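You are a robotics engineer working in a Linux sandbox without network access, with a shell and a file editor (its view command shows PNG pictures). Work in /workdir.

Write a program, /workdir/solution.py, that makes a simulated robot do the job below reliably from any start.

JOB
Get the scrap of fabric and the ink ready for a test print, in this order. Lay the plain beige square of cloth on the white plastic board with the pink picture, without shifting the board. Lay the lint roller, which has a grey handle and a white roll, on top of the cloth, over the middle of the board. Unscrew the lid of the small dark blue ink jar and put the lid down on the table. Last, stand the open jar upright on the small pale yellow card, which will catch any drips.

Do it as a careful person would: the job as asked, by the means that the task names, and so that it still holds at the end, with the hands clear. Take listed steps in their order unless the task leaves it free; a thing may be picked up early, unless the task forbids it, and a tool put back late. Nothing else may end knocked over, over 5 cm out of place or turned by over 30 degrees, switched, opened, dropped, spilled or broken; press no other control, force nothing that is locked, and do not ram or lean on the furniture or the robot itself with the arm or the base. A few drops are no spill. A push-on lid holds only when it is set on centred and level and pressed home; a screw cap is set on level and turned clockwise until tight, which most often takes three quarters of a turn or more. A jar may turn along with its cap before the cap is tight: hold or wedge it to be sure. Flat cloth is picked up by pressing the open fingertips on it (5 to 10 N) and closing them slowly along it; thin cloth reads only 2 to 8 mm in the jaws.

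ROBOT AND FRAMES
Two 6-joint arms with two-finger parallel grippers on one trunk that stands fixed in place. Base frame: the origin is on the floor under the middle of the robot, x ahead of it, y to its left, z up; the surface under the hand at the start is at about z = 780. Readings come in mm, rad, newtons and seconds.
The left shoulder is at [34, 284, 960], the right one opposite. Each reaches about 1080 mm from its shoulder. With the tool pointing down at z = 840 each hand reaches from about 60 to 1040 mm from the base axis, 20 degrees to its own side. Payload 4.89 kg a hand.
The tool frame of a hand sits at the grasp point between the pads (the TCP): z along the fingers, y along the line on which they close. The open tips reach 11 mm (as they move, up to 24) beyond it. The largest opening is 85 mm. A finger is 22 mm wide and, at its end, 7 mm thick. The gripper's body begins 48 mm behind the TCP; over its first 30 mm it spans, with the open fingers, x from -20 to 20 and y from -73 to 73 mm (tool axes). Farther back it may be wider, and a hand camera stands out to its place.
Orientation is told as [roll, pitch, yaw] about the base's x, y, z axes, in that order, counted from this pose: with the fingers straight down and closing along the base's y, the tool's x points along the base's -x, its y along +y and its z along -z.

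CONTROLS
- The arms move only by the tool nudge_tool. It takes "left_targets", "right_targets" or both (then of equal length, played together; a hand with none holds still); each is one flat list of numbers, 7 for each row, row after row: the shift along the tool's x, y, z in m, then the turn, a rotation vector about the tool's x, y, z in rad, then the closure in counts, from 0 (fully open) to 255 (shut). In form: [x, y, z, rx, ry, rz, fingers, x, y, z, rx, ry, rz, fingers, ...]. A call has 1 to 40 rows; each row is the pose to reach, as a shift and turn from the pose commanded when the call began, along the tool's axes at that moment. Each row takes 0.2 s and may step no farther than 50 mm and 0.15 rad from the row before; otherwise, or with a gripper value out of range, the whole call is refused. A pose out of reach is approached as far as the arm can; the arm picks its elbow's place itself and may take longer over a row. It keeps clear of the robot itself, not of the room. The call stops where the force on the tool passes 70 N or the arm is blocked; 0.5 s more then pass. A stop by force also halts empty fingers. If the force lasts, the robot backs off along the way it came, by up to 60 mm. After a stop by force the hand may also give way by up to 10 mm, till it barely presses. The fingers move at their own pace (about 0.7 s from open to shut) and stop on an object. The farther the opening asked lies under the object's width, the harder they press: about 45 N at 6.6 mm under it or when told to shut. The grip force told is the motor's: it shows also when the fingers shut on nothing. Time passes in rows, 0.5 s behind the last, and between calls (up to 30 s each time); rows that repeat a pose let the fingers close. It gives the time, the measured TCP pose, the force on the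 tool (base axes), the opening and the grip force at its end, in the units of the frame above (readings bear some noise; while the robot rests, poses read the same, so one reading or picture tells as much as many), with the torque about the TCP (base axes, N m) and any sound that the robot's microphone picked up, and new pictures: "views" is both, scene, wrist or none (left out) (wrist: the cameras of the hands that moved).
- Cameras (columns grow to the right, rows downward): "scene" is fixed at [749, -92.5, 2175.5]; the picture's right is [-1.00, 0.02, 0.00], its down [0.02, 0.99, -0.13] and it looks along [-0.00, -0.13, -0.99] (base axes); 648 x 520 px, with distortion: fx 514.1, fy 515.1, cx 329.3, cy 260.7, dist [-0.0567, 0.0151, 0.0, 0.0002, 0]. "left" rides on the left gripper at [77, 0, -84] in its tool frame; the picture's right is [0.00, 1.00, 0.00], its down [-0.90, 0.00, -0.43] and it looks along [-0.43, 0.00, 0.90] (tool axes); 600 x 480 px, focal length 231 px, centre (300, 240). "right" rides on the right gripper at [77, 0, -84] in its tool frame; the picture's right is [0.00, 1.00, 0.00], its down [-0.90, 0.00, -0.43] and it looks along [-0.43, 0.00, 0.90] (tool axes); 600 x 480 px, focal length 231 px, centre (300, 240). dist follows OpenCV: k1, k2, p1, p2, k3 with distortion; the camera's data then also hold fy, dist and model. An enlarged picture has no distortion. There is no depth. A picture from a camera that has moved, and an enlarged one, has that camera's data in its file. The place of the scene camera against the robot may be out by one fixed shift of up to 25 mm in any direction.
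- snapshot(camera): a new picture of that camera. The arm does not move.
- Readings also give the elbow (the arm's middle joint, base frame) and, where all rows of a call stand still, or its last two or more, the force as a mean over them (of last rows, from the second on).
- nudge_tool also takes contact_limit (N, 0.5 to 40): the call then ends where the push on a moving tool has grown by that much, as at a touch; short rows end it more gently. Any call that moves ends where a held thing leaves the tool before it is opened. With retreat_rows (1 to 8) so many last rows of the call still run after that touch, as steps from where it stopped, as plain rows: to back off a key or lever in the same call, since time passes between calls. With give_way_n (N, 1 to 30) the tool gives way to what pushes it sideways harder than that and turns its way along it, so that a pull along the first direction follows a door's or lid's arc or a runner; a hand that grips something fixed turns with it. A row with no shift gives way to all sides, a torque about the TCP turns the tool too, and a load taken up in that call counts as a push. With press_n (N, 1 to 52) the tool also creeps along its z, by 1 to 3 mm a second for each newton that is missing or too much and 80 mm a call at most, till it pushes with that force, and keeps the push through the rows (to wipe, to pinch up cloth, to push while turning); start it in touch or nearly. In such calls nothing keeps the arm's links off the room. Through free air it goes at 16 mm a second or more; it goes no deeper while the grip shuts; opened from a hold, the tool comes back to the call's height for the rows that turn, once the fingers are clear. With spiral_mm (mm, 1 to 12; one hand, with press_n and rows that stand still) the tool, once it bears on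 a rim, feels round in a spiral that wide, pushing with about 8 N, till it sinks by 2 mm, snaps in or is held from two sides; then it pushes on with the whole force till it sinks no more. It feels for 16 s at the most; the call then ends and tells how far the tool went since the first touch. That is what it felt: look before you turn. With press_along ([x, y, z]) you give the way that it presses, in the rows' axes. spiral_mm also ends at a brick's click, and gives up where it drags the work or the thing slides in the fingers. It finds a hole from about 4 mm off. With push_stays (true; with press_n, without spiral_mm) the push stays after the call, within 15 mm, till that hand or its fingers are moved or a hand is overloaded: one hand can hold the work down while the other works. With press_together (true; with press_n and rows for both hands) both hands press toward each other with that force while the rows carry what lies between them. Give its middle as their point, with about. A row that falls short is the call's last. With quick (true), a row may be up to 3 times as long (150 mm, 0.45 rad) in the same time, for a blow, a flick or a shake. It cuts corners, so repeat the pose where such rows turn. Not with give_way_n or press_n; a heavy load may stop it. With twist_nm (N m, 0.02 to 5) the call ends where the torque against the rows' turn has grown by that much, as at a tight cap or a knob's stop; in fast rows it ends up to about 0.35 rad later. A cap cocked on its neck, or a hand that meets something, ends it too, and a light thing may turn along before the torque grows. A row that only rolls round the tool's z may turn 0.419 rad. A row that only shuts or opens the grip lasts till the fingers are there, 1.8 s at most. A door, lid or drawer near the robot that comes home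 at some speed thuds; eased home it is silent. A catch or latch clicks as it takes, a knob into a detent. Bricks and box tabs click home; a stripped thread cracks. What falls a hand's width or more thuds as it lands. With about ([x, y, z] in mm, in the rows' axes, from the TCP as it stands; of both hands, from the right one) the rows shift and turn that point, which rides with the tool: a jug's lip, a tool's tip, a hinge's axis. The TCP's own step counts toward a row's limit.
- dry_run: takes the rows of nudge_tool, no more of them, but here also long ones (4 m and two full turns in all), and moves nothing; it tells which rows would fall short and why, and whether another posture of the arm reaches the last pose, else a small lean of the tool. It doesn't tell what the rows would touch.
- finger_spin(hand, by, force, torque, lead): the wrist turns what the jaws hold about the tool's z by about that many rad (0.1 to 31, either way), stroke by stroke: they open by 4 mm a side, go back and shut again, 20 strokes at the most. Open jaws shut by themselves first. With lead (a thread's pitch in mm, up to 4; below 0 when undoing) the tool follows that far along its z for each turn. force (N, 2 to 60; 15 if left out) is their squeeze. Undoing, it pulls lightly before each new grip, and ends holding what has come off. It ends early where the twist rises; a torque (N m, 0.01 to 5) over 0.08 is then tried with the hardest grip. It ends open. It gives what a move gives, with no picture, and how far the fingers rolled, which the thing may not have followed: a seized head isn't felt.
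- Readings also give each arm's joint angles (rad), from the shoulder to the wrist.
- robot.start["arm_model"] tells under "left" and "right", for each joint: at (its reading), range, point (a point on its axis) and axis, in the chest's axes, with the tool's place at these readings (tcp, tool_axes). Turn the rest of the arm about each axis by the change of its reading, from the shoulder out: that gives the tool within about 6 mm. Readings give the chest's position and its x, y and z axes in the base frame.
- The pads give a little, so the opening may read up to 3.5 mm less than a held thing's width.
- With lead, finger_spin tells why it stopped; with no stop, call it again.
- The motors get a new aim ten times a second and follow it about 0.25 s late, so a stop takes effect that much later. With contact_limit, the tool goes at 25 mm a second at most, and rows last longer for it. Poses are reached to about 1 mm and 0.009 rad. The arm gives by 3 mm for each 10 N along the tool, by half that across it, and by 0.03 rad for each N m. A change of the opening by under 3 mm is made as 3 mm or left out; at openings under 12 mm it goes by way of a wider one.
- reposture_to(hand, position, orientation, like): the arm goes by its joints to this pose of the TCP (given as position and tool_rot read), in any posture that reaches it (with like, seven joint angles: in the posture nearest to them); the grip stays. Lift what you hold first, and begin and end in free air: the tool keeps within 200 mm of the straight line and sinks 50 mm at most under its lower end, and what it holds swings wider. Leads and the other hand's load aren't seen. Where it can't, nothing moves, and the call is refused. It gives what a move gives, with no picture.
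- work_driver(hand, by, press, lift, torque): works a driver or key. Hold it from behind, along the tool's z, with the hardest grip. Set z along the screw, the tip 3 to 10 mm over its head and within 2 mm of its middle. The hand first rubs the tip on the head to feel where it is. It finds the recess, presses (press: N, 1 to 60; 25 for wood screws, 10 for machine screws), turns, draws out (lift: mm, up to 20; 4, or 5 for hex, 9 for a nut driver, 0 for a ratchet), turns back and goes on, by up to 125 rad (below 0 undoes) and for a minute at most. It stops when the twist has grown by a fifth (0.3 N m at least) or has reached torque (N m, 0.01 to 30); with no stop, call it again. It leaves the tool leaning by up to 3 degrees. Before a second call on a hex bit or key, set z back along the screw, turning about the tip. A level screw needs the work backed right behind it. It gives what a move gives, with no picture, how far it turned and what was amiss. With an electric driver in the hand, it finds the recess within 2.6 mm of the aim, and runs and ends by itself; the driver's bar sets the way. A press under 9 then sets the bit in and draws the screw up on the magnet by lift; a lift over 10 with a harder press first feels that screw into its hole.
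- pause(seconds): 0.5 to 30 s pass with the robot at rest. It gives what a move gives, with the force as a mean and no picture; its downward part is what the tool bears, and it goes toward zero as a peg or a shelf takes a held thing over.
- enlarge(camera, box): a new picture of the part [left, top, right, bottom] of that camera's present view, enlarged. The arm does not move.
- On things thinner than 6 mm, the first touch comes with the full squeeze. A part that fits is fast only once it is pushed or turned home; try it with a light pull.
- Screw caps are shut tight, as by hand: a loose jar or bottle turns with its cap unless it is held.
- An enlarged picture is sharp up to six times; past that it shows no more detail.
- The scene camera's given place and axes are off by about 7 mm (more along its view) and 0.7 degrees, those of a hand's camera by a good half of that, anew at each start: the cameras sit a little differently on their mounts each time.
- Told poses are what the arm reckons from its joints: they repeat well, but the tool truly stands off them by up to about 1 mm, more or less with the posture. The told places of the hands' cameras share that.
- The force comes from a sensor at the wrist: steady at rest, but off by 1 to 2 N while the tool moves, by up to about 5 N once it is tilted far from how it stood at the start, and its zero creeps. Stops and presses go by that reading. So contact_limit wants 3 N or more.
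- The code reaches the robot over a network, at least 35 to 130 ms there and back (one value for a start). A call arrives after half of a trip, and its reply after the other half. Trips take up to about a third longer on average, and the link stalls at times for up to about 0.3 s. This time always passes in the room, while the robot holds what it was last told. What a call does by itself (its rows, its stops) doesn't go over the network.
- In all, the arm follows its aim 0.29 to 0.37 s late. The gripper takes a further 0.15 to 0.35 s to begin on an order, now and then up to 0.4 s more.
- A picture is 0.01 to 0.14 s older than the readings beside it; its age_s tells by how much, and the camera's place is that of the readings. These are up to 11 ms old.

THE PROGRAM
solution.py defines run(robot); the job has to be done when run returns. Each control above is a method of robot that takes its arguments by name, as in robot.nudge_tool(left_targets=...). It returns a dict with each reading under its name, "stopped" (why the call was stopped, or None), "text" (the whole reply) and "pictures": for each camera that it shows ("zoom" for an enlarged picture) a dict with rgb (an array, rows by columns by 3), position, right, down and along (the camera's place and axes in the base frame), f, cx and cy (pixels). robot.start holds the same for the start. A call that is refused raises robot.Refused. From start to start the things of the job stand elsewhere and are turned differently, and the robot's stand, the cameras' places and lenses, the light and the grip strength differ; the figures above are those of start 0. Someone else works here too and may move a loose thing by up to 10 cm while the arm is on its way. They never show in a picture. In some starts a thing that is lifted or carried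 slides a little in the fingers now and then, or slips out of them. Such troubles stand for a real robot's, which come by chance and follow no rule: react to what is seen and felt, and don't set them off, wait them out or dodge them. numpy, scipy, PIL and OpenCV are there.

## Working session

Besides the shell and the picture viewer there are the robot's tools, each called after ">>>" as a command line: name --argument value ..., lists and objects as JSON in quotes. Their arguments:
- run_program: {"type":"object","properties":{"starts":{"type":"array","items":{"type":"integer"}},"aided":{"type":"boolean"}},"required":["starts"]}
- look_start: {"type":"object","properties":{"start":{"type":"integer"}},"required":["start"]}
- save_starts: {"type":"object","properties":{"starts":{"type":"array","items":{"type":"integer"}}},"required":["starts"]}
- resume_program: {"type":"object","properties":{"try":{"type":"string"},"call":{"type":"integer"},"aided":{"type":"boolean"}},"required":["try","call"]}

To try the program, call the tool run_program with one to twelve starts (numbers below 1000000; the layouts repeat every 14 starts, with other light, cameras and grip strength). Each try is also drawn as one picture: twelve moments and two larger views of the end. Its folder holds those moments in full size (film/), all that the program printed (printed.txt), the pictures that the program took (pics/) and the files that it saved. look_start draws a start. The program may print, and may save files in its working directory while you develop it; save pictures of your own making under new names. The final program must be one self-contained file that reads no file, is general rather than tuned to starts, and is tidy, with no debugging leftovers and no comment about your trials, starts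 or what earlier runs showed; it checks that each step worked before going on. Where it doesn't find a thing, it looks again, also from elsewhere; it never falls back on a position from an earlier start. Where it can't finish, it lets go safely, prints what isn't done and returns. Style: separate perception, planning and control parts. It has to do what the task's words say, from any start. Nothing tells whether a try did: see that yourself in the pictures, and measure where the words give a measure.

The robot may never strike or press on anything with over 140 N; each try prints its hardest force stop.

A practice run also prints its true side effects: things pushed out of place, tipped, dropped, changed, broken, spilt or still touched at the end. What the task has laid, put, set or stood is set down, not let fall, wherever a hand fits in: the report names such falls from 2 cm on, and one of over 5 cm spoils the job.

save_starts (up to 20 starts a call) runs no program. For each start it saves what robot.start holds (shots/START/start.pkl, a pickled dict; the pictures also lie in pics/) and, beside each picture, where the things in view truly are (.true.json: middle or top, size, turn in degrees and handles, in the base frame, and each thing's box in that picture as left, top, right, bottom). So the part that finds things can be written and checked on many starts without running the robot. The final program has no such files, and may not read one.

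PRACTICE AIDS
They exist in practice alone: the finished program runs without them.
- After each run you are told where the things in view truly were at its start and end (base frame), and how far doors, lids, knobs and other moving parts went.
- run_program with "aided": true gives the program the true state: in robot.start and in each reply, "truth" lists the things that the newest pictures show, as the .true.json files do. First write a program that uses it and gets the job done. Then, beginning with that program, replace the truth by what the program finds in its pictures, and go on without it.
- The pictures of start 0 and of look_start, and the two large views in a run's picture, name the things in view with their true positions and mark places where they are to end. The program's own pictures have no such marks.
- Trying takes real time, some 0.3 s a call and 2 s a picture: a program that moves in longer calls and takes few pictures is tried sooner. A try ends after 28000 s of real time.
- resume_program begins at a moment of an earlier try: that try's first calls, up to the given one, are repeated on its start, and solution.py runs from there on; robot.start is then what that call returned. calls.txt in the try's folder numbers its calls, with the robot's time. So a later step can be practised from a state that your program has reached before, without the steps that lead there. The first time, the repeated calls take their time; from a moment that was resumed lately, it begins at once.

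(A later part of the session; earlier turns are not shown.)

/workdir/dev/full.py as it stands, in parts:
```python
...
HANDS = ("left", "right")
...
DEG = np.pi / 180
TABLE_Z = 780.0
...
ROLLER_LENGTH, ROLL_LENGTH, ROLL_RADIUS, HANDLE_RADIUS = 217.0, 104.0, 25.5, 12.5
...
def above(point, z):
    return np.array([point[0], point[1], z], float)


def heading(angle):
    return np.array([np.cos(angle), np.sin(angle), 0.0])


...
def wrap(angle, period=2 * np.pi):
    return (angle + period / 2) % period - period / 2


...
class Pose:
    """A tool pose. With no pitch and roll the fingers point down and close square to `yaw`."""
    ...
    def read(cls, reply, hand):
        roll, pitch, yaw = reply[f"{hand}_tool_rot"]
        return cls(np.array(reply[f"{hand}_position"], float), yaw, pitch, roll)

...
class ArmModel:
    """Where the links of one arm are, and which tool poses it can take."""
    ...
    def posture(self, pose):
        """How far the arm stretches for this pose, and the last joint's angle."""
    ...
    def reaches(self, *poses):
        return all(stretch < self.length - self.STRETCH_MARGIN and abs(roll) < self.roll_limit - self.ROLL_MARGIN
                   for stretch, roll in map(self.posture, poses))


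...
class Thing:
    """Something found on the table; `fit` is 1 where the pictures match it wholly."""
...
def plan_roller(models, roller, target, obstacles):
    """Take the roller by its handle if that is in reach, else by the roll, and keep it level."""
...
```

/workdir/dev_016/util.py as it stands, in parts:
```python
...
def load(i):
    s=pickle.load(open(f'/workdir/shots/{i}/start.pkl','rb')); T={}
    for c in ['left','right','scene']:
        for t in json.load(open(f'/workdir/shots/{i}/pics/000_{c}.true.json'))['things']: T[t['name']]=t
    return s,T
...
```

View /workdir/tmp/ends019.png

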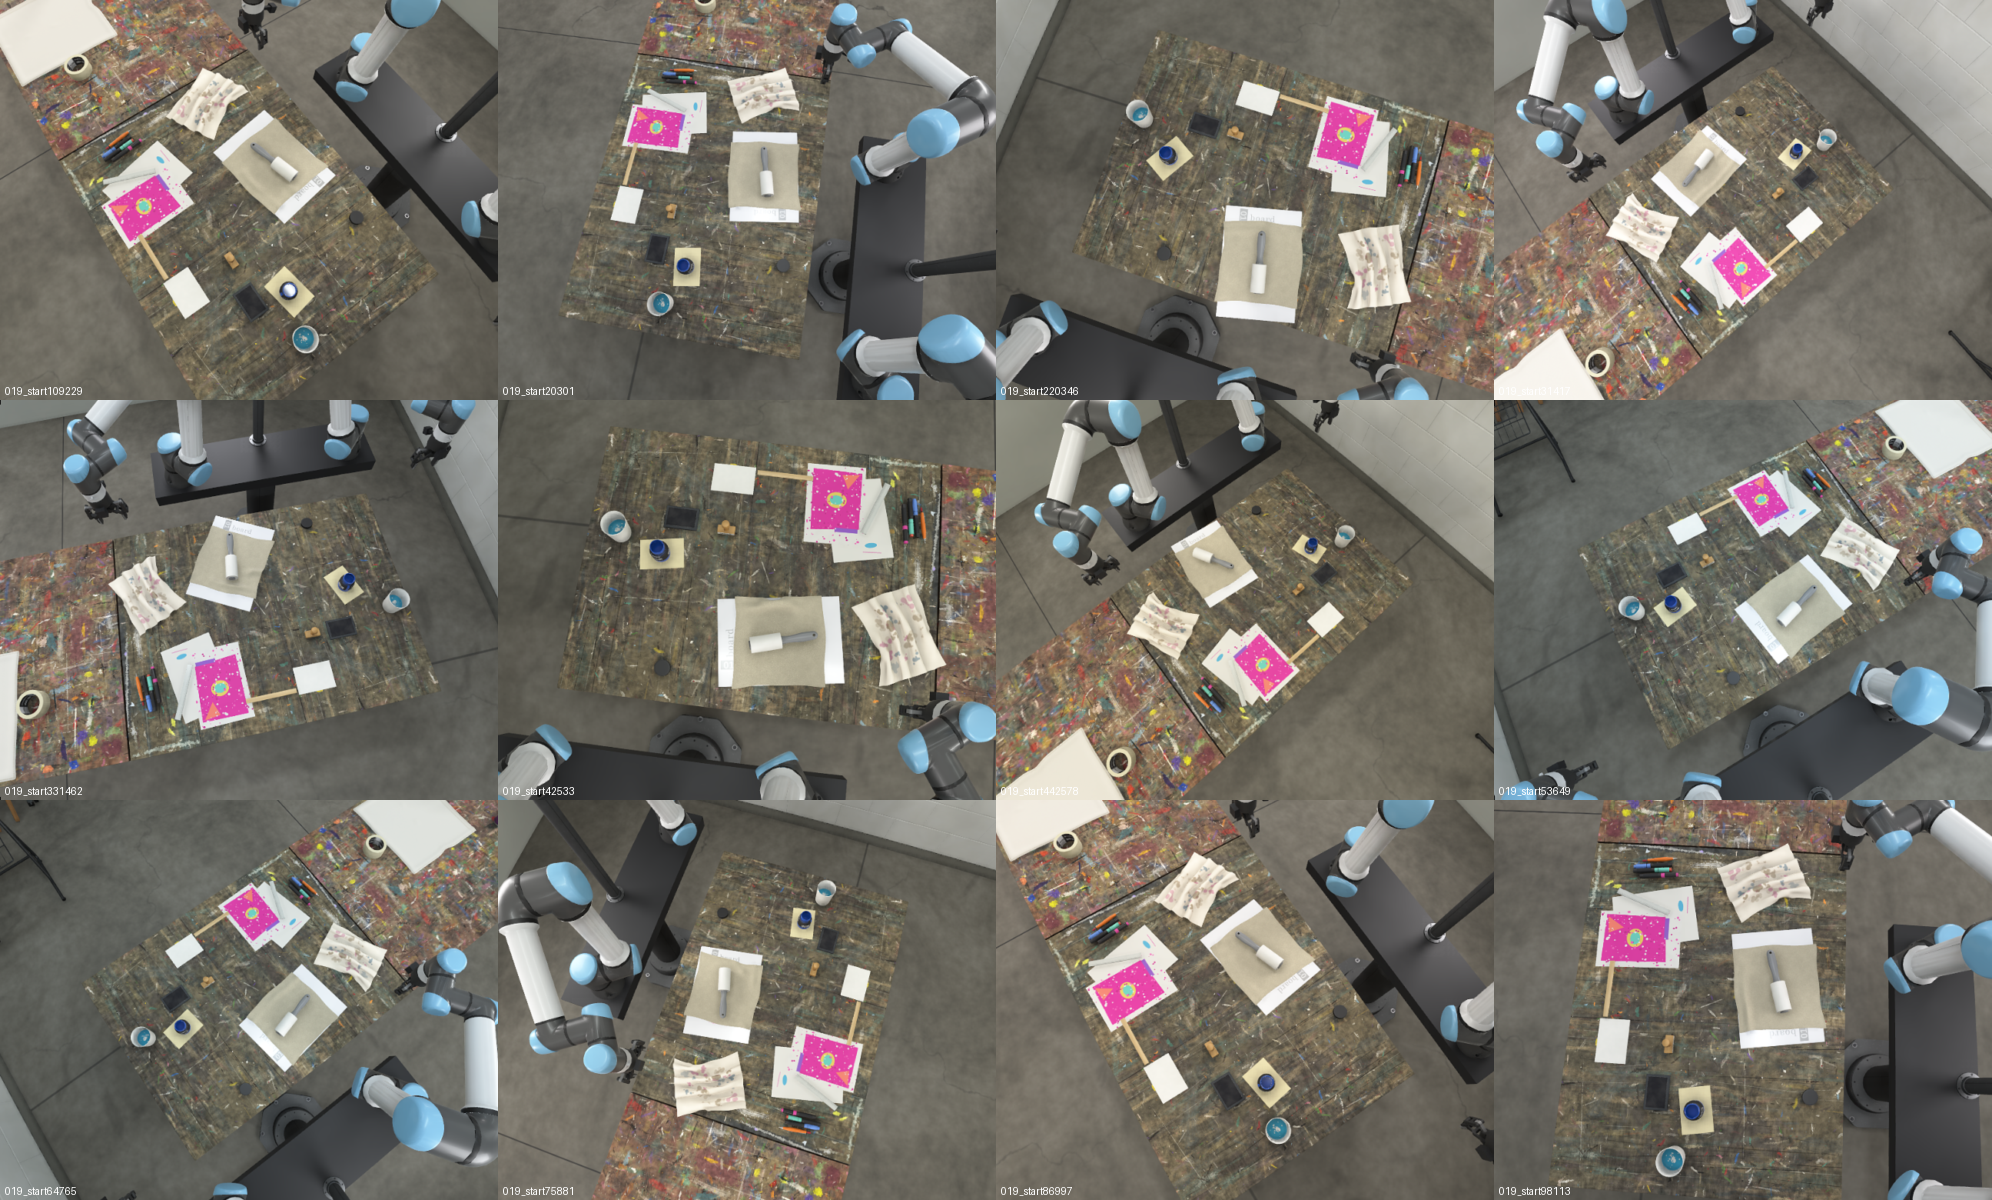

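>>> run_program --starts '[499996,499998,499999,500000,500001,500002,500003,500004,500005,500007,500008,500009]'

```text
start 499996: the program ran to its end; ended at 324 s after 146 calls; force stops 0; side effects: none; picture: runs/020_start499996/film.png
truly, at the start (base frame, mm): calico square middle [551.0, 159.0, 781.0], its own corners [[396.0, 318.0, 781.0], [394.0, 15.0, 781.0], [697.0, 6.0, 781.0], [699.0, 309.0, 781.0]], 100% lying open; plastic board middle [565.0, -284.0, 781.0], turned -77.0 degrees; lint roller middle [997.0, -229.0, 806.0], turned -167.0 degrees; ink jar middle [794.0, 4.0, 819.0], turned -90.0 degrees; side table top [854.0, -211.0, 780.0], turned -90.0 degrees; swatch card middle [835.0, 167.0, 781.0], turned 149.0 degrees; ink jar lid middle [794.0, 4.0, 854.0], turned -90.0 degrees
truly, at the end (base frame, mm): calico square middle [562.0, -284.0, 783.0], its own corners [[377.0, -166.0, 782.0], [447.0, -461.0, 782.0], [736.0, -396.0, 784.0], [666.0, -106.0, 782.0]], 100% lying open; plastic board middle [565.0, -284.0, 781.0], turned -77.0 degrees; lint roller middle [573.0, -285.0, 808.0], turned -167.0 degrees; ink jar middle [840.0, 171.0, 820.0], turned -105.0 degrees; side table top [854.0, -211.0, 780.0], turned -90.0 degrees; swatch card middle [835.0, 167.0, 781.0], turned 149.0 degrees; stained rag middle [686.0, -697.0, 788.0], its own corners [[508.0, -638.0, 781.0], [603.0, -858.0, 781.0], [863.0, -740.0, 781.0], [757.0, -529.0, 782.0]], 71% lying open
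Setback (stand the jar on the card): stopped in row 6 (left hand): the force on the tool changed by as much as was asked; the commanded pose now lies on the row's line, as far along as the tool got
The job is done.

start 499998: the program ran to its end; ended at 298 s after 130 calls; force stops 0; side effects: none; picture: runs/020_start499998/film.png
truly, at the start (base frame, mm): calico square middle [451.0, 159.0, 781.0], its own corners [[296.0, 318.0, 781.0], [294.0, 15.0, 781.0], [597.0, 7.0, 781.0], [599.0, 309.0, 781.0]], 100% lying open; plastic board middle [464.0, -223.0, 781.0], turned -170.0 degrees; lint roller middle [929.0, -205.0, 806.0], turned -58.0 degrees; ink jar middle [694.0, 0.0, 819.0], turned -90.0 degrees; side table top [754.0, -211.0, 780.0], turned -90.0 degrees; swatch card middle [695.0, 333.0, 781.0], turned 110.0 degrees; ink jar lid middle [694.0, 0.0, 854.0], turned -90.0 degrees; rubber stamp middle [900.0, -49.0, 816.0], turned -90.0 degrees; mixing cup middle [850.0, 311.0, 828.0], turned -90.0 degrees
truly, at the end (base frame, mm): calico square middle [468.0, -225.0, 783.0], its own corners [[288.0, -99.0, 782.0], [341.0, -394.0, 782.0], [632.0, -345.0, 782.0], [584.0, -51.0, 782.0]], 100% lying open; plastic board middle [464.0, -223.0, 781.0], turned -170.0 degrees; lint roller middle [460.0, -216.0, 808.0], turned -57.0 degrees; ink jar middle [696.0, 330.0, 820.0], turned -102.0 degrees; side table top [754.0, -211.0, 780.0], turned -90.0 degrees; swatch card middle [695.0, 333.0, 781.0], turned 110.0 degrees; stained rag middle [586.0, -697.0, 788.0], its own corners [[408.0, -638.0, 781.0], [503.0, -858.0, 781.0], [763.0, -740.0, 781.0], [657.0, -529.0, 782.0]], 71% lying open
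The job is done.

start 499999: the program ran to its end; ended at 185 s after 75 calls; force stops 0; side effects: none; picture: runs/020_start499999/film.png
truly, at the start (base frame, mm): calico square middle [551.0, 259.0, 781.0], its own corners [[396.0, 418.0, 781.0], [394.0, 115.0, 781.0], [697.0, 106.0, 781.0], [699.0, 409.0, 781.0]], 100% lying open; plastic board middle [560.0, -162.0, 781.0], turned -91.0 degrees; lint roller middle [1072.0, -136.0, 806.0], turned 153.0 degrees; ink jar middle [760.0, 69.0, 819.0], turned -90.0 degrees; side table top [854.0, -111.0, 780.0], turned -90.0 degrees; swatch card middle [823.0, 220.0, 781.0], turned -119.0 degrees; ink jar lid middle [760.0, 69.0, 854.0], turned -90.0 degrees; mixing cup middle [916.0, 380.0, 828.0], turned -90.0 degrees
truly, at the end (base frame, mm): calico square middle [555.0, -171.0, 783.0], its own corners [[404.0, -12.0, 782.0], [403.0, -314.0, 782.0], [680.0, -317.0, 788.0], [702.0, -26.0, 782.0]], 99% lying open; plastic board middle [560.0, -162.0, 781.0], turned -91.0 degrees; lint roller middle [1169.0, -121.0, 806.0], turned 156.0 degrees; ink jar middle [760.0, 69.0, 819.0], turned -90.0 degrees; side table top [854.0, -111.0, 780.0], turned -90.0 degrees; swatch card middle [823.0, 220.0, 781.0], turned -119.0 degrees; stained rag middle [686.0, -597.0, 788.0], its own corners [[508.0, -538.0, 781.0], [603.0, -758.0, 781.0], [863.0, -640.0, 781.0], [757.0, -429.0, 782.0]], 71% lying open
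Setback (lay the roller on the cloth): the roller is no longer where it was
Setback (lay the roller on the cloth): the roller is out of reach
Setback (lay the roller on the cloth): the roller is out of reach
Setback (lay the roller on the cloth): the roller is out of reach
Setback (lay the roller on the cloth): the roller is out of reach
Setback (lay the roller on the cloth): the roller is out of reach
Setback (lay the roller on the cloth): the roller is out of reach
Setback (lay the roller on the cloth): the roller is out of reach
Setback (lay the roller on the cloth): the roller is out of reach
Setback (lay the roller on the cloth): the roller is out of reach
Not done: lay the roller on the cloth; unscrew the lid and put it down; stand the jar on the card

start 500000: the program ran to its end; ended at 311 s after 131 calls; force stops 0; side effects: none; picture: runs/020_start500000/film.png
truly, at the start (base frame, mm): calico square middle [501.0, 209.0, 781.0], its own corners [[346.0, 368.0, 781.0], [344.0, 65.0, 781.0], [647.0, 57.0, 781.0], [649.0, 359.0, 781.0]], 100% lying open; plastic board middle [559.0, -300.0, 781.0], turned -94.0 degrees; lint roller middle [949.0, -235.0, 806.0], turned 169.0 degrees; ink jar middle [744.0, 34.0, 819.0], turned -90.0 degrees; side table top [804.0, -161.0, 780.0], turned -90.0 degrees; swatch card middle [798.0, 212.0, 781.0], turned -7.0 degrees; ink jar lid middle [744.0, 34.0, 854.0], turned -90.0 degrees
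truly, at the end (base frame, mm): calico square middle [561.0, -304.0, 783.0], its own corners [[414.0, -140.0, 782.0], [405.0, -442.0, 782.0], [670.0, -451.0, 797.0], [716.0, -168.0, 782.0]], 99% lying open; plastic board middle [559.0, -300.0, 781.0], turned -94.0 degrees; lint roller middle [573.0, -301.0, 808.0], turned 169.0 degrees; ink jar middle [802.0, 210.0, 820.0], turned -101.0 degrees; side table top [804.0, -161.0, 780.0], turned -90.0 degrees; swatch card middle [798.0, 212.0, 781.0], turned -7.0 degrees; stained rag middle [636.0, -647.0, 788.0], its own corners [[458.0, -588.0, 781.0], [553.0, -808.0, 781.0], [813.0, -690.0, 781.0], [707.0, -479.0, 782.0]], 71% lying open
The job is done.

start 500001: the program ran to its end; ended at 293 s after 133 calls; force stops 0; side effects: none; picture: runs/020_start500001/film.png
truly, at the start (base frame, mm): calico square middle [551.0, 209.0, 781.0], its own corners [[396.0, 368.0, 781.0], [394.0, 65.0, 781.0], [697.0, 56.0, 781.0], [699.0, 359.0, 781.0]], 100% lying open; plastic board middle [634.0, -143.0, 781.0], turned -90.0 degrees; lint roller middle [975.0, -207.0, 806.0], turned 26.0 degrees; ink jar middle [794.0, 67.0, 819.0], turned -90.0 degrees; side table top [854.0, -161.0, 780.0], turned -90.0 degrees; swatch card middle [792.0, 289.0, 781.0], turned -166.0 degrees; ink jar lid middle [794.0, 67.0, 854.0], turned -90.0 degrees
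truly, at the end (base frame, mm): calico square middle [642.0, -142.0, 783.0], its own corners [[489.0, 16.0, 781.0], [487.0, -286.0, 782.0], [787.0, -289.0, 782.0], [780.0, 8.0, 781.0]], 100% lying open; plastic board middle [634.0, -143.0, 781.0], turned -90.0 degrees; lint roller middle [624.0, -151.0, 808.0], turned 26.0 degrees; ink jar middle [797.0, 291.0, 820.0], turned -99.0 degrees; side table top [854.0, -161.0, 780.0], turned -90.0 degrees; swatch card middle [792.0, 289.0, 781.0], turned -166.0 degrees; stained rag middle [686.0, -647.0, 788.0], its own corners [[508.0, -588.0, 781.0], [603.0, -808.0, 781.0], [863.0, -690.0, 781.0], [757.0, -479.0, 782.0]], 71% lying open
The job is done.

start 500002: the program ran to its end; ended at 328 s after 142 calls; force stops 0; side effects: none; picture: runs/020_start500002/film.png
truly, at the start (base frame, mm): calico square middle [551.0, 159.0, 781.0], its own corners [[396.0, 318.0, 781.0], [394.0, 15.0, 781.0], [697.0, 6.0, 781.0], [699.0, 309.0, 781.0]], 100% lying open; plastic board middle [560.0, -225.0, 781.0], turned 75.0 degrees; lint roller middle [950.0, -216.0, 806.0], turned -128.0 degrees; ink jar middle [794.0, 24.0, 819.0], turned -90.0 degrees; side table top [854.0, -211.0, 780.0], turned -90.0 degrees; swatch card middle [787.0, 291.0, 781.0], turned -90.0 degrees; ink jar lid middle [794.0, 24.0, 854.0], turned -90.0 degrees; mixing cup middle [950.0, 335.0, 828.0], turned -90.0 degrees
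truly, at the end (base frame, mm): calico square middle [564.0, -216.0, 783.0], its own corners [[458.0, -23.0, 781.0], [378.0, -315.0, 782.0], [660.0, -397.0, 782.0], [737.0, -111.0, 781.0]], 100% lying open; plastic board middle [560.0, -225.0, 781.0], turned 75.0 degrees; lint roller middle [565.0, -217.0, 807.0], turned -120.0 degrees; ink jar middle [790.0, 293.0, 820.0], turned -99.0 degrees; side table top [854.0, -211.0, 780.0], turned -90.0 degrees; swatch card middle [787.0, 291.0, 781.0], turned -90.0 degrees; stained rag middle [686.0, -697.0, 788.0], its own corners [[508.0, -638.0, 781.0], [603.0, -858.0, 781.0], [863.0, -740.0, 781.0], [757.0, -529.0, 782.0]], 71% lying open
Setback (lay the roller on the cloth): stopped in row 10 (right hand): the held thing left the tool; the commanded pose is now the measured one
The job is done.

start 500003: the program ran to its end; ended at 298 s after 130 calls; force stops 0; side effects: none; picture: runs/020_start500003/film.png
truly, at the start (base frame, mm): calico square middle [501.0, 159.0, 781.0], its own corners [[346.0, 318.0, 781.0], [344.0, 15.0, 781.0], [647.0, 7.0, 781.0], [649.0, 309.0, 781.0]], 100% lying open; plastic board middle [605.0, -266.0, 781.0], turned 73.0 degrees; lint roller middle [1031.0, -284.0, 806.0], turned 175.0 degrees; ink jar middle [744.0, 22.0, 819.0], turned -90.0 degrees; side table top [804.0, -211.0, 780.0], turned -90.0 degrees; swatch card middle [749.0, 320.0, 781.0], turned 57.0 degrees; ink jar lid middle [744.0, 22.0, 854.0], turned -90.0 degrees
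truly, at the end (base frame, mm): calico square middle [599.0, -265.0, 783.0], its own corners [[500.0, -69.0, 782.0], [409.0, -357.0, 782.0], [685.0, -448.0, 782.0], [783.0, -168.0, 782.0]], 100% lying open; plastic board middle [605.0, -266.0, 781.0], turned 73.0 degrees; lint roller middle [609.0, -266.0, 808.0], turned 175.0 degrees; ink jar middle [749.0, 321.0, 820.0], turned -106.0 degrees; side table top [804.0, -211.0, 780.0], turned -90.0 degrees; swatch card middle [749.0, 320.0, 781.0], turned 57.0 degrees; stained rag middle [636.0, -697.0, 788.0], its own corners [[458.0, -638.0, 781.0], [553.0, -858.0, 781.0], [813.0, -740.0, 781.0], [707.0, -529.0, 782.0]], 71% lying open
The job is done.

start 500004: the program ran to its end; ended at 286 s after 130 calls; force stops 0; side effects: none; picture: runs/020_start500004/film.png
truly, at the start (base frame, mm): calico square middle [451.0, 159.0, 781.0], its own corners [[296.0, 318.0, 781.0], [294.0, 15.0, 781.0], [597.0, 7.0, 781.0], [599.0, 309.0, 781.0]], 100% lying open; plastic board middle [471.0, -210.0, 781.0], turned -2.0 degrees; lint roller middle [829.0, -173.0, 806.0], turned -15.0 degrees; ink jar middle [694.0, -5.0, 819.0], turned -90.0 degrees; side table top [754.0, -211.0, 780.0], turned -90.0 degrees; swatch card middle [714.0, 209.0, 781.0], turned 172.0 degrees; ink jar lid middle [694.0, -5.0, 854.0], turned -90.0 degrees; mixing cup middle [850.0, 306.0, 828.0], turned -90.0 degrees
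truly, at the end (base frame, mm): calico square middle [473.0, -214.0, 782.0], its own corners [[322.0, -52.0, 782.0], [315.0, -355.0, 782.0], [615.0, -366.0, 782.0], [624.0, -68.0, 782.0]], 100% lying open; plastic board middle [471.0, -210.0, 781.0], turned -2.0 degrees; lint roller middle [455.0, -212.0, 808.0], turned -16.0 degrees; ink jar middle [716.0, 207.0, 820.0], turned -100.0 degrees; side table top [754.0, -211.0, 780.0], turned -90.0 degrees; swatch card middle [714.0, 209.0, 781.0], turned 172.0 degrees; stained rag middle [586.0, -697.0, 788.0], its own corners [[408.0, -638.0, 781.0], [503.0, -858.0, 781.0], [763.0, -740.0, 781.0], [657.0, -529.0, 782.0]], 71% lying open
The job is done.

start 500005: the program ran to its end; ended at 301 s after 130 calls; force stops 0; side effects: none; picture: runs/020_start500005/film.png
truly, at the start (base frame, mm): calico square middle [551.0, 159.0, 781.0], its own corners [[396.0, 318.0, 781.0], [394.0, 15.0, 781.0], [697.0, 6.0, 781.0], [699.0, 309.0, 781.0]], 100% lying open; plastic board middle [531.0, -236.0, 781.0], turned -87.0 degrees; lint roller middle [914.0, -292.0, 806.0], turned -5.0 degrees; ink jar middle [794.0, -7.0, 819.0], turned -90.0 degrees; side table top [854.0, -211.0, 780.0], turned -90.0 degrees; swatch card middle [799.0, 212.0, 781.0], turned -11.0 degrees; ink jar lid middle [794.0, -7.0, 854.0], turned -90.0 degrees; mixing cup middle [950.0, 304.0, 828.0], turned -90.0 degrees
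truly, at the end (base frame, mm): calico square middle [537.0, -234.0, 783.0], its own corners [[371.0, -92.0, 782.0], [394.0, -388.0, 782.0], [693.0, -372.0, 782.0], [664.0, -73.0, 781.0]], 100% lying open; plastic board middle [531.0, -236.0, 781.0], turned -87.0 degrees; lint roller middle [517.0, -230.0, 807.0], turned -4.0 degrees; ink jar middle [801.0, 210.0, 820.0], turned -114.0 degrees; side table top [854.0, -211.0, 780.0], turned -90.0 degrees; swatch card middle [799.0, 212.0, 781.0], turned -11.0 degrees; stained rag middle [686.0, -697.0, 788.0], its own corners [[508.0, -638.0, 781.0], [603.0, -858.0, 781.0], [863.0, -740.0, 781.0], [757.0, -529.0, 782.0]], 71% lying open
The job is done.

start 500007: the program ran to its end; ended at 297 s after 142 calls; force stops 0; side effects: none; picture: runs/020_start500007/film.png
truly, at the start (base frame, mm): calico square middle [451.0, 209.0, 781.0], its own corners [[296.0, 368.0, 781.0], [294.0, 65.0, 781.0], [597.0, 57.0, 781.0], [599.0, 359.0, 781.0]], 100% lying open; plastic board middle [512.0, -191.0, 781.0], turned -90.0 degrees; lint roller middle [857.0, -169.0, 806.0], turned -16.0 degrees; ink jar middle [672.0, 19.0, 819.0], turned -90.0 degrees; side table top [754.0, -161.0, 780.0], turned -90.0 degrees; swatch card middle [738.0, 181.0, 781.0], turned -121.0 degrees; mixing cup middle [828.0, 330.0, 828.0], turned -90.0 degrees; ink jar lid middle [672.0, 19.0, 854.0], turned -90.0 degrees
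truly, at the end (base frame, mm): calico square middle [518.0, -194.0, 783.0], its own corners [[362.0, -39.0, 782.0], [366.0, -341.0, 782.0], [668.0, -340.0, 782.0], [655.0, -41.0, 782.0]], 100% lying open; plastic board middle [512.0, -191.0, 781.0], turned -90.0 degrees; lint roller middle [507.0, -200.0, 807.0], turned -8.0 degrees; ink jar middle [742.0, 182.0, 820.0], turned -97.0 degrees; side table top [754.0, -161.0, 780.0], turned -90.0 degrees; swatch card middle [738.0, 181.0, 781.0], turned -121.0 degrees; stained rag middle [586.0, -647.0, 788.0], its own corners [[408.0, -588.0, 781.0], [503.0, -808.0, 781.0], [763.0, -690.0, 781.0], [657.0, -479.0, 782.0]], 71% lying open
Setback (lay the roller on the cloth): the fingers touched something on their way in
The job is done.

start 500008: the program ran to its end; ended at 296 s after 131 calls; force stops 0; side effects: none; picture: runs/020_start500008/film.png
truly, at the start (base frame, mm): calico square middle [501.0, 209.0, 781.0], its own corners [[346.0, 368.0, 781.0], [344.0, 65.0, 781.0], [647.0, 57.0, 781.0], [649.0, 359.0, 781.0]], 100% lying open; plastic board middle [556.0, -256.0, 781.0], turned 62.0 degrees; lint roller middle [1028.0, -162.0, 806.0], turned -7.0 degrees; ink jar middle [744.0, 55.0, 819.0], turned -90.0 degrees; side table top [804.0, -161.0, 780.0], turned -90.0 degrees; swatch card middle [767.0, 198.0, 781.0], turned 21.0 degrees; ink jar lid middle [744.0, 55.0, 854.0], turned -90.0 degrees; mixing cup middle [900.0, 366.0, 828.0], turned -90.0 degrees
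truly, at the end (base frame, mm): calico square middle [544.0, -259.0, 782.0], its own corners [[478.0, -49.0, 782.0], [342.0, -319.0, 782.0], [606.0, -456.0, 782.0], [741.0, -191.0, 782.0]], 100% lying open; plastic board middle [556.0, -256.0, 781.0], turned 62.0 degrees; lint roller middle [551.0, -257.0, 808.0], turned -7.0 degrees; ink jar middle [769.0, 198.0, 820.0], turned -104.0 degrees; side table top [804.0, -161.0, 780.0], turned -90.0 degrees; swatch card middle [767.0, 198.0, 781.0], turned 21.0 degrees; stained rag middle [636.0, -647.0, 788.0], its own corners [[458.0, -588.0, 781.0], [553.0, -808.0, 781.0], [813.0, -690.0, 781.0], [707.0, -479.0, 782.0]], 71% lying open
The job is done.

start 500009: the program ran to its end; ended at 320 s after 133 calls; force stops 0; side effects: none; picture: runs/020_start500009/film.png
truly, at the start (base frame, mm): calico square middle [551.0, 209.0, 781.0], its own corners [[395.0, 368.0, 781.0], [394.0, 65.0, 781.0], [697.0, 57.0, 781.0], [699.0, 359.0, 781.0]], 100% lying open; plastic board middle [663.0, -283.0, 781.0], turned -90.0 degrees; lint roller middle [722.0, -64.0, 806.0], turned 28.0 degrees; ink jar middle [794.0, 61.0, 819.0], turned -90.0 degrees; side table top [854.0, -161.0, 780.0], turned -90.0 degrees; swatch card middle [862.0, 262.0, 781.0], turned 0.0 degrees; ink jar lid middle [794.0, 61.0, 854.0], turned -90.0 degrees
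truly, at the end (base frame, mm): calico square middle [661.0, -289.0, 784.0], its own corners [[510.0, -132.0, 782.0], [512.0, -434.0, 782.0], [776.0, -432.0, 792.0], [806.0, -156.0, 782.0]], 95% lying open; plastic board middle [663.0, -283.0, 781.0], turned -90.0 degrees; lint roller middle [660.0, -283.0, 808.0], turned 27.0 degrees; ink jar middle [863.0, 260.0, 820.0], turned -102.0 degrees; side table top [854.0, -161.0, 780.0], turned -90.0 degrees; swatch card middle [862.0, 262.0, 781.0], turned 0.0 degrees; stained rag middle [686.0, -647.0, 788.0], its own corners [[509.0, -588.0, 781.0], [604.0, -808.0, 781.0], [863.0, -690.0, 781.0], [757.0, -479.0, 782.0]], 71% lying open
The job is done.
```

View /workdir/runs/020_start499999/film.png

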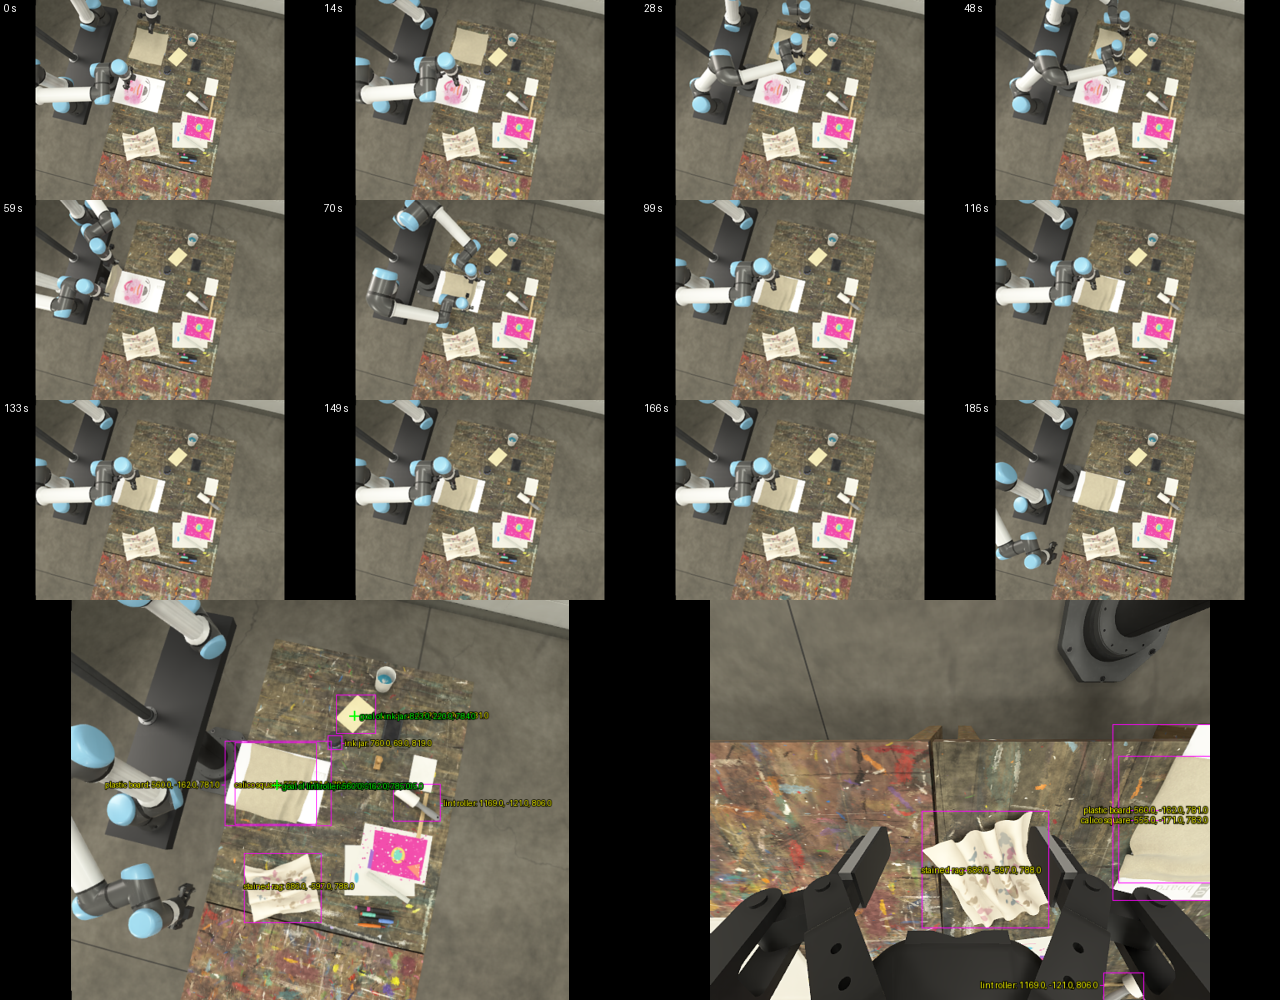

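```bash
cd /workdir/dev; cat t_plan.py; cat dbg.py; cat t_run.py; sed -n 28,60p ../runs/020_start499999/calls.txt; ls ../runs/020_start499999/pics | tr '\n' ' '
```

```text
exec(open('/workdir/dev/full.py').read())
from util import load
import time
for i in range(14):
    s,T=load(i); M={h:ArmModel(s,h) for h in HANDS}
    th=lambda n,dy=0: Thing(above(T[n]['centre'],0),np.radians(T[n].get('yaw',-1)+dy))
    t0=time.time(); none=np.zeros((0,2))
    p=plan_pinch(M,th('calico square')); b=th('plastic board',90); l=plan_laying(M,b,p.span)
    r=plan_roller(M,th('lint roller'),b.centre,none)
    W=th('calico square').centre+[30,-30,0]
    j=plan_upright(M,th('ink jar').centre,W,JAR_GRIP_Z,none,HOLDER_YAW-np.pi/2); k=plan_upright(M,W,th('swatch card').centre,JAR_GRIP_Z,none)
    d=lambda *a: np.degrees(a).round().astype(int).tolist()
    print(i,'pinch',d(p.facing,*p.leans),'lay',d(l.facing,*l.leans),(l.middle-b.centre).round()[:2],'roller',r.hand,round((r.pick.point-th('lint roller').centre)@heading(th('lint roller').yaw)),d(r.pick.yaw,r.pick.pitch,r.pick.roll,r.place.yaw),'jar',j.hand,d(j.pick.yaw,j.pick.pitch),'card',k.hand,d(k.pick.yaw,k.pick.pitch,k.place.yaw),'hold',M['left'].reaches(holder_pose(W)),round(time.time()-t0,1))


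# ---- development shim
import pickle, traceback
class _Spy:
    def __init__(s, r): s.r = r; s.start = r.start; s.Refused = r.Refused; s.n = 0; s.log = open('log.txt', 'w'); s.truth = {}; s.pics = []; s.last = r.start
    def __getattr__(s, k):
        def f(**kw):
            s.n += 1
            rep = getattr(s.r, k)(**kw)
            for t in rep.get('truth') or []: s.truth[t['name']] = t
            who = [fr.name for fr in traceback.extract_stack()[:-1] if fr.name not in ('play', 'move', 'go', 'run', 'accomplish', '<module>', '<listcomp>')][-3:]
            if k == 'snapshot':
                s.pics.append((s.n, kw['camera'], {**s.last, **rep}))
                print(s.n, 'snap', kw['camera'], '/'.join(who), file=s.log)
            else:
                s.last = rep
                o = {a: b for a, b in kw.items() if 'targets' not in a}
                line = f"{s.n} t={rep['clock']} {'/'.join(who)} {o or ''}"
                for h in HANDS:
                    if h + '_targets' in kw:
                        line += f" |{h[0]} {rep[h+'_position']} rpy{np.degrees(rep[h+'_tool_rot']).round().astype(int).tolist()} F{rep[h+'_ft_force']} w{rep[h+'_width']} g{rep[h+'_gripper_force']}"
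                extra = [l for l in rep['text'].split('\n') if not l.startswith(('left_', 'right_', 'clock', 'chest')) and 'joints allow' not in l]
                print(line, extra or '', file=s.log)
            s.log.flush()
            return rep
        return f
_find = find
_TN = {'cloth': 'calico square', 'board': 'plastic board', 'card': 'swatch card', 'roller': 'lint roller', 'jar': 'ink jar', 'lid': 'ink jar lid'}
def find(name, pictures, *a, **k):
    t = _find(name, pictures, *a, **k); T = _spy.truth.get(_TN[name])
    print('      find', name, [p.camera for p in pictures], t and (t.centre[:2].round(1).tolist(), round(float(np.degrees(t.yaw)), 1), round(t.fit, 2), round(t.seen, 2)), T and ('TRUE', T['centre'], T.get('yaw'), T.get('tilt'), T.get('lies_open')), file=_spy.log)
    return t
def run(robot):
    global _spy
    _spy = _Spy(robot)
    try: Job(_spy).run()
    finally:
        for n, c, rep in _spy.pics:
            p = rep['pictures'][c]; rep['pictures'] = {c: {**p, 'rgb': cv2.imencode('.png', p['rgb'])[1]}}
        pickle.dump((robot.start['arm_model'], _spy.pics), open('pics.pkl', 'wb'))
exec(open('/workdir/dev/p0_head.py').read()+open('/workdir/dev/p1_perception.py').read())
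import pickle,sys,time
np.set_printoptions(precision=2, suppress=True, linewidth=200)
def run_pics(run):
    am,pics=pickle.load(open(f'/workdir/runs/{run}/pics.pkl','rb')); out={}
    for n,c,rep in pics:
        rep['pictures'][c]['rgb']=cv2.imdecode(rep['pictures'][c]['rgb'],1)
        M={h:ArmModel({**rep,'arm_model':am},h) for h in HANDS}
        out[n]=(c,rep,M)
    class L(dict):
        def __missing__(s,n): s[n]=Picture(*out[n]); return s[n]
    l=L(); l.all=out; return l
def show(t): return t and (t.centre[:2].round(1).tolist(), round(float(np.degrees(t.yaw)), 1), round(t.fit, 2), round(t.seen, 2))
def panels(pics,near,r,names,cell=1.5,height=0):
    v=TopView(pics,surroundings(near,r),cell,height)
    col=sum(p.sample(v.points)[0]*(p.sample(v.points)[1]>0)[...,None] for p in pics[:1])
    ims=[col[...,::-1].astype(np.uint8)]+[cv2.cvtColor((v.maps[n]*255*v.known+60*(1-v.known)).astype(np.uint8),cv2.COLOR_GRAY2BGR) for n in names]
    return np.hstack(ims)
28 79.9 s snapshot
29 80.1 s snapshot
30 80.3 s snapshot
31 84.0 s nudge_tool
32 84.0 s snapshot
33 92.0 s nudge_tool
34 92.0 s snapshot
35 98.7 s nudge_tool
36 98.7 s snapshot
37 102.4 s nudge_tool
38 102.5 s snapshot
39 108.3 s nudge_tool
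40 108.4 s snapshot
41 112.0 s nudge_tool
42 112.1 s snapshot
43 116.4 s nudge_tool
44 116.5 s snapshot
45 120.2 s nudge_tool
46 120.2 s snapshot
47 124.5 s nudge_tool
48 124.5 s snapshot
49 128.4 s nudge_tool
50 128.4 s snapshot
51 132.8 s nudge_tool
52 132.9 s snapshot
53 136.7 s nudge_tool
54 136.7 s snapshot
55 141.1 s nudge_tool
56 141.2 s snapshot
57 145.0 s nudge_tool
58 145.0 s snapshot
59 149.4 s nudge_tool
60 149.5 s snapshot
000_left.json 000_left.png 000_right.json 000_right.png 000_scene.json 000_scene.png 002_scene.json 002_scene.png 005_right.json 005_right.png 009_left.json 009_left.png 012_left.json 012_left.png 013_right.json 013_right.png 016_left.json 016_left.png 017_right.json 017_right.png 027_left.json 027_left.png 028_right.json 028_right.png 038_right.json 038_right.png 039_right.json 039_right.png 040_right.json 040_right.png 042_right.json 042_right.png 045_right.json 045_right.png 048_right.json 048_right.png 050_right.json 050_right.png 053_right.json 053_right.png 055_right.json 055_right.png 058_right.json 058_right.png 060_right.json 060_right.png 063_right.json 063_right.png 065_right.json 065_right.png 068_right.json 068_right.png 070_right.json 070_right.png 073_right.json 073_right.png 075_right.json 075_right.png 078_right.json 078_right.png 080_right.json 080_right.png 083_right.json 083_right.png 085_right.json 085_right.png 087_right.json 087_right.png 090_right.json 090_right.png 092_right.json 092_right.png 095_right.json 095_right.png 
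```

```bash
cd /workdir/dev; cat util.py | head -30; cat > t_cover.py <<'E'
exec(open('/workdir/dev/full.py').read())
from util import load
import sys,time
none=np.zeros((0,2))
d=lambda *a: np.degrees(a).round().astype(int).tolist()
for i in map(int,sys.argv[1:]):
    s,T=load(i); M={h:ArmModel(s,h) for h in HANDS}
    r0=Thing(above(T['lint roller']['centre'],0),np.radians(T['lint roller']['yaw'])); b=above(T['plastic board']['centre'],0)
    print(i,r0.centre[:2],d(r0.yaw))
    for dist,a,dy in [(100,0,0),(100,45,0),(100,-45,0),(100,10,25),(100,10,-25),(60,0,0)]:
        r=Thing(r0.centre+dist*heading(a*DEG),r0.yaw+dy*DEG); t0=time.time()
        try:
            p=plan_roller(M,r,b,none); out=(p.hand,round((p.pick.point-r.centre)@heading(r.yaw)),d(p.pick.yaw,p.pick.pitch,p.pick.roll,p.place.yaw))
        except Setback as e: out='FAIL'
        print('    ',dist,a,dy,out,round(time.time()-t0,1))
E
(python3 t_cover.py 0 2 3 4 5 > /tmp/c1.txt & python3 t_cover.py 6 7 9 10 12 > /tmp/c2.txt; wait); cat /tmp/c1.txt /tmp/c2.txt
python3 - <<'E'
exec(open('/workdir/dev/full.py').read())
from util import load
s,T=load(3); m=ArmModel(s,'right'); print(m.base,m.length,m.offset,m.wrist_link,m.tool_length)
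for lean in range(0,91,10):
    x=900
    while m.reaches(Pose(np.array([x,-100,810.]),0.1,-lean*DEG)): x+=2
    print(lean,x)
E
```

```text
import pickle, json, numpy as np, cv2
np.set_printoptions(precision=2, suppress=True, linewidth=200)
def load(i):
    s=pickle.load(open(f'/workdir/shots/{i}/start.pkl','rb')); T={}
    for c in ['left','right','scene']:
        for t in json.load(open(f'/workdir/shots/{i}/pics/000_{c}.true.json'))['things']: T[t['name']]=t
    return s,T
def proj(p,P):
    d=np.asarray(P,float)-p['position']; z=d@p['along']; x=d@p['right']/z; y=d@p['down']/z
    if 'dist' in p:
        k1,k2,p1,p2,k3=p['dist']; r=x*x+y*y; g=1+k1*r+k2*r*r+k3*r**3
        x,y=x*g+2*p1*x*y+p2*(r+2*x*x), y*g+p1*(r+2*y*y)+2*p2*x*y
    return np.stack([p['cx']+p['f']*x,p['cy']+p.get('fy',p['f'])*y],-1)
0 [ 997. -229.] [-167]
     100 0 0 ('right', 83, [13, -20, 0, 13]) 0.1
     100 45 0 ('right', 56, [13, -20, 0, 13]) 0.1
     100 -45 0 ('right', 31, [13, -20, 0, 13]) 0.1
     100 10 25 ('right', 57, [-142, 35, 0, -142]) 0.1
     100 10 -25 ('right', 83, [-12, -20, 0, -12]) 0.1
     60 0 0 ('right', 31, [13, -20, 0, 13]) 0.1
2 [ 929. -205.] [-58]
     100 0 0 ('right', -28, [-58, 0, 22, -58]) 0.1
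     100 45 0 ('right', -31, [-58, -20, 12, -58]) 0.1
     100 -45 0 ('right', -51, [-58, -20, 0, -58]) 0.1
     100 10 25 ('right', -51, [-33, -20, 0, -33]) 0.1
     100 10 -25 ('right', -28, [-83, 0, 22, -83]) 0.1
     60 0 0 ('right', -28, [-58, 0, 12, -58]) 0.1
3 [1072. -136.] [153]
     100 0 0 FAIL 0.1
     100 45 0 FAIL 0.1
     100 -45 0 ('right', 89, [153, 42, -12, 153]) 0.1
     100 10 25 FAIL 0.1
     100 10 -25 FAIL 0.1
     60 0 0 ('right', 91, [153, 35, -22, 153]) 0.1
4 [ 949. -235.] [169]
     100 0 0 ('right', 31, [-11, -20, 0, -11]) 0.1
     100 45 0 ('right', 56, [-11, -10, 0, -11]) 0.1
     100 -45 0 ('right', 31, [-11, -10, 0, -11]) 0.1
     100 10 25 ('right', 31, [14, -20, 0, 14]) 0.1
     100 10 -25 ('right', 83, [-36, -20, 0, -36]) 0.1
     60 0 0 ('right', 31, [-11, -10, 0, -11]) 0.1
5 [ 975. -207.] [26]
     100 0 0 ('right', -29, [-154, 28, 0, -154]) 0.1
     100 45 0 ('right', -51, [26, -20, 0, 26]) 0.1
     100 -45 0 ('right', -51, [26, -10, 0, 26]) 0.1
     100 10 25 ('right', -34, [-129, 42, 0, -129]) 0.1
     100 10 -25 ('right', -76, [1, -20, 0, 1]) 0.1
     60 0 0 ('right', -51, [26, -10, 0, 26]) 0.1
6 [ 950. -216.] [-128]
     100 0 0 ('right', 83, [52, -20, 0, 52]) 0.1
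     100 45 0 ('right', -22, [-128, 42, 0, -128]) 0.1
     100 -45 0 ('right', -26, [-128, 35, 0, -128]) 0.1
     100 10 25 ('right', -21, [-103, 28, 22, -103]) 0.1
     100 10 -25 ('right', -22, [-153, 42, 0, -153]) 0.1
     60 0 0 ('right', -27, [-128, 28, 0, -128]) 0.1
7 [1031. -284.] [175]
     100 0 0 ('right', 86, [-5, -20, 12, -5]) 0.1
     100 45 0 ('right', 83, [-5, -20, 0, -5]) 0.1
     100 -45 0 ('right', 83, [-5, -20, 0, -5]) 0.1
     100 10 25 ('right', 57, [-160, 35, 0, -160]) 0.1
     100 10 -25 ('right', 87, [150, 28, -12, 150]) 0.1
     60 0 0 ('right', 56, [-5, -20, 0, -5]) 0.1
9 [ 914. -292.] [-5]
     100 0 0 ('right', -29, [-5, -10, 0, -5]) 0.1
     100 45 0 ('right', -29, [-5, -10, 0, -5]) 0.1
     100 -45 0 ('right', -50, [-5, 0, 0, -5]) 0.1
     100 10 25 ('right', -29, [20, -10, 0, 20]) 0.1
     100 10 -25 ('right', -51, [-30, -10, 0, -30]) 0.1
     60 0 0 ('right', -50, [-5, 0, 0, -5]) 0.1
10 [ 925. -209.] [-153]
     100 0 0 ('right', -27, [-153, 28, 0, -153]) 0.1
     100 45 0 ('right', -27, [-153, 28, 0, -153]) 0.1
     100 -45 0 ('right', -27, [27, -20, 0, 27]) 0.2
     100 10 25 ('right', -26, [-128, 35, 0, -128]) 0.1
     100 10 -25 ('right', 56, [2, -10, 0, 2]) 0.1
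     60 0 0 ('right', -27, [27, -20, 0, 27]) 0.1
12 [1028. -162.] [-7]
     100 0 0 FAIL 0.1
     100 45 0 FAIL 0.1
     100 -45 0 ('right', -76, [-7, -20, 0, -7]) 0.1
     100 10 25 ('right', -56, [-162, 42, -12, -162]) 0.1
     100 10 -25 ('right', -84, [148, 35, -22, 148]) 0.1
     60 0 0 ('right', -78, [-7, -20, 12, -7]) 0.1
[  59.92 -419.91  959.8 ] 816.968301747708 134.05714536228564 100.00565999999998 242.06891000000002
0 912
10 956
20 996
30 1028
40 1054
50 1068
60 1074
70 1066
80 1048
90 1020
```

```bash
cd /workdir/dev; cat > /tmp/x.py <<'E'
import sys; sys.path.insert(0,'/workdir/dev')
exec(open('/workdir/dev/full.py').read())
from util import load
s,T=load(3); M={h:ArmModel(s,h) for h in HANDS}
print(np.degrees(s['arm_model']['right']['range']).round(), np.degrees(s['arm_model']['left']['range']).round())
d=lambda *a: np.degrees(a).round().astype(int).tolist()
for c,yaw in [((1169,-121),156),((1172,-136),153),((1159,-86),153),((1143,-65),153),((1143,-65),143),((1122,-49),153),((1143,-207),153),((1128,-162),-7),((1099,-91),-7)]:
  print(c,yaw)
  for skew in (0,15,30,45):
    best=[]
    for hand,end,pitch,sk,roll in product(HANDS,(1,-1),(42,50,58,65),{skew,-skew},(0,-12,12,-22,22)):
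        m=M[hand]
        pt=above(np.array([*c,0.])+end*104*heading(yaw*DEG),TABLE_Z+ROLL_RADIUS+4)
        y=yaw*DEG+(0 if end==1 else np.pi)+sk*DEG
        p=Pose(pt,wrap(y),pitch*DEG,roll*DEG)
        st,r=m.posture(p); best.append((round(st-m.length),hand,end,pitch,sk,roll,d(r)))
    print('   ',skew,sorted(best)[0],sorted(b for b in best if b[5]==0)[0])
E
python3 /tmp/x.py
```

```text
[[-170.  170.]
 [ -95.  112.]
 [   0.    0.]
 [   2.  164.]
 [ -66.  273.]
 [-170.  170.]
 [-175.  175.]] [[-170.  170.]
 [ -95.  112.]
 [   0.    0.]
 [   2.  164.]
 [ -66.  273.]
 [-170.  170.]
 [-175.  175.]]
(1169, -121) 156
    0 (1, 'right', 1, 50, 0, -22, [-157]) (43, 'right', 1, 50, 0, 0, [-150])
    15 (-9, 'right', 1, 58, 15, -22, [-170]) (16, 'right', 1, 58, 15, 0, [-166])
    30 (-9, 'right', 1, 58, 30, -12, [182]) (-3, 'right', 1, 58, 30, 0, [184])
    45 (-9, 'right', 1, 58, 45, 0, [174]) (-9, 'right', 1, 58, 45, 0, [174])
(1172, -136) 153
    0 (5, 'right', 1, 50, 0, -22, [-155]) (49, 'right', 1, 50, 0, 0, [-147])
    15 (-6, 'right', 1, 58, 15, -22, [-168]) (22, 'right', 1, 58, 15, 0, [-164])
    30 (-7, 'right', 1, 58, 30, -12, [183]) (1, 'right', 1, 58, 30, 0, [185])
    45 (-7, 'right', 1, 58, 45, 0, [175]) (-7, 'right', 1, 58, 45, 0, [175])
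(1159, -86) 153
    0 (12, 'right', 1, 50, 0, -22, [-153]) (27, 'left', 1, 58, 0, 0, [-174])
    15 (0, 'right', 1, 50, 15, -22, [-164]) (31, 'right', 1, 58, 15, 0, [-162])
    30 (-2, 'right', 1, 58, 30, -22, [184]) (9, 'right', 1, 58, 30, 0, [187])
    45 (-2, 'right', 1, 58, 45, 0, [177]) (-2, 'right', 1, 58, 45, 0, [177])
(1143, -65) 153
    0 (4, 'left', 1, 58, 0, 0, [-173]) (4, 'left', 1, 58, 0, 0, [-173])
    15 (-7, 'right', 1, 58, 15, -22, [-166]) (9, 'left', 1, 58, 15, 0, [-183])
    30 (-10, 'right', 1, 58, 30, -22, [185]) (3, 'right', 1, 58, 30, 0, [188])
    45 (-9, 'right', 1, 58, 45, -12, [176]) (-9, 'right', 1, 58, 45, 0, [178])
(1143, -65) 143
    0 (6, 'left', 1, 58, 0, -12, [-168]) (10, 'left', 1, 58, 0, 0, [-166])
    15 (6, 'left', 1, 58, -15, -22, [-160]) (7, 'left', 1, 58, 15, 0, [-176])
    30 (6, 'right', 1, 58, 30, -22, [-169]) (16, 'left', 1, 58, 30, 0, [-186])
    45 (5, 'right', 1, 58, 45, -12, [183]) (13, 'right', 1, 58, 45, 0, [185])
(1122, -49) 153
    0 (-22, 'left', 1, 58, 0, 0, [-173]) (-22, 'left', 1, 58, 0, 0, [-173])
    15 (-22, 'left', 1, 58, -15, -12, [-165]) (-17, 'left', 1, 58, 15, 0, [-183])
    30 (-23, 'right', 1, 58, 30, -22, [185]) (-9, 'right', 1, 58, 30, 0, [189])
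    45 (-23, 'right', 1, 58, 45, -12, [177]) (-22, 'right', 1, 58, 45, 0, [179])
(1143, -207) 153
    0 (-46, 'right', 1, 50, 0, -22, [-158]) (-5, 'right', 1, 50, 0, 0, [-151])
    15 (-55, 'right', 1, 58, 15, -22, [-171]) (-31, 'right', 1, 58, 15, 0, [-167])
    30 (-56, 'right', 1, 58, 30, -12, [181]) (-50, 'right', 1, 58, 30, 0, [183])
    45 (-56, 'right', 1, 58, 45, 0, [173]) (-56, 'right', 1, 58, 45, 0, [173])
(1128, -162) -7
    0 (-78, 'right', -1, 58, 0, -22, [-173]) (-59, 'right', -1, 58, 0, 0, [-170])
    15 (-77, 'right', -1, 58, 15, -12, [178]) (-74, 'right', -1, 58, 15, 0, [180])
    30 (-77, 'right', -1, 58, 30, 0, [170]) (-77, 'right', -1, 58, 30, 0, [170])
    45 (-77, 'right', -1, 58, 45, 12, [162]) (-67, 'right', -1, 58, 45, 0, [158])
(1099, -91) -7
    0 (-83, 'right', -1, 58, 0, -22, [-171]) (-59, 'right', -1, 58, 0, 0, [-167])
    15 (-83, 'right', -1, 58, 15, -12, [181]) (-77, 'right', -1, 58, 15, 0, [183])
    30 (-83, 'right', -1, 58, 30, 0, [173]) (-83, 'right', -1, 58, 30, 0, [173])
    45 (-83, 'right', -1, 58, 45, 12, [165]) (-77, 'right', -1, 58, 45, 0, [162])
```

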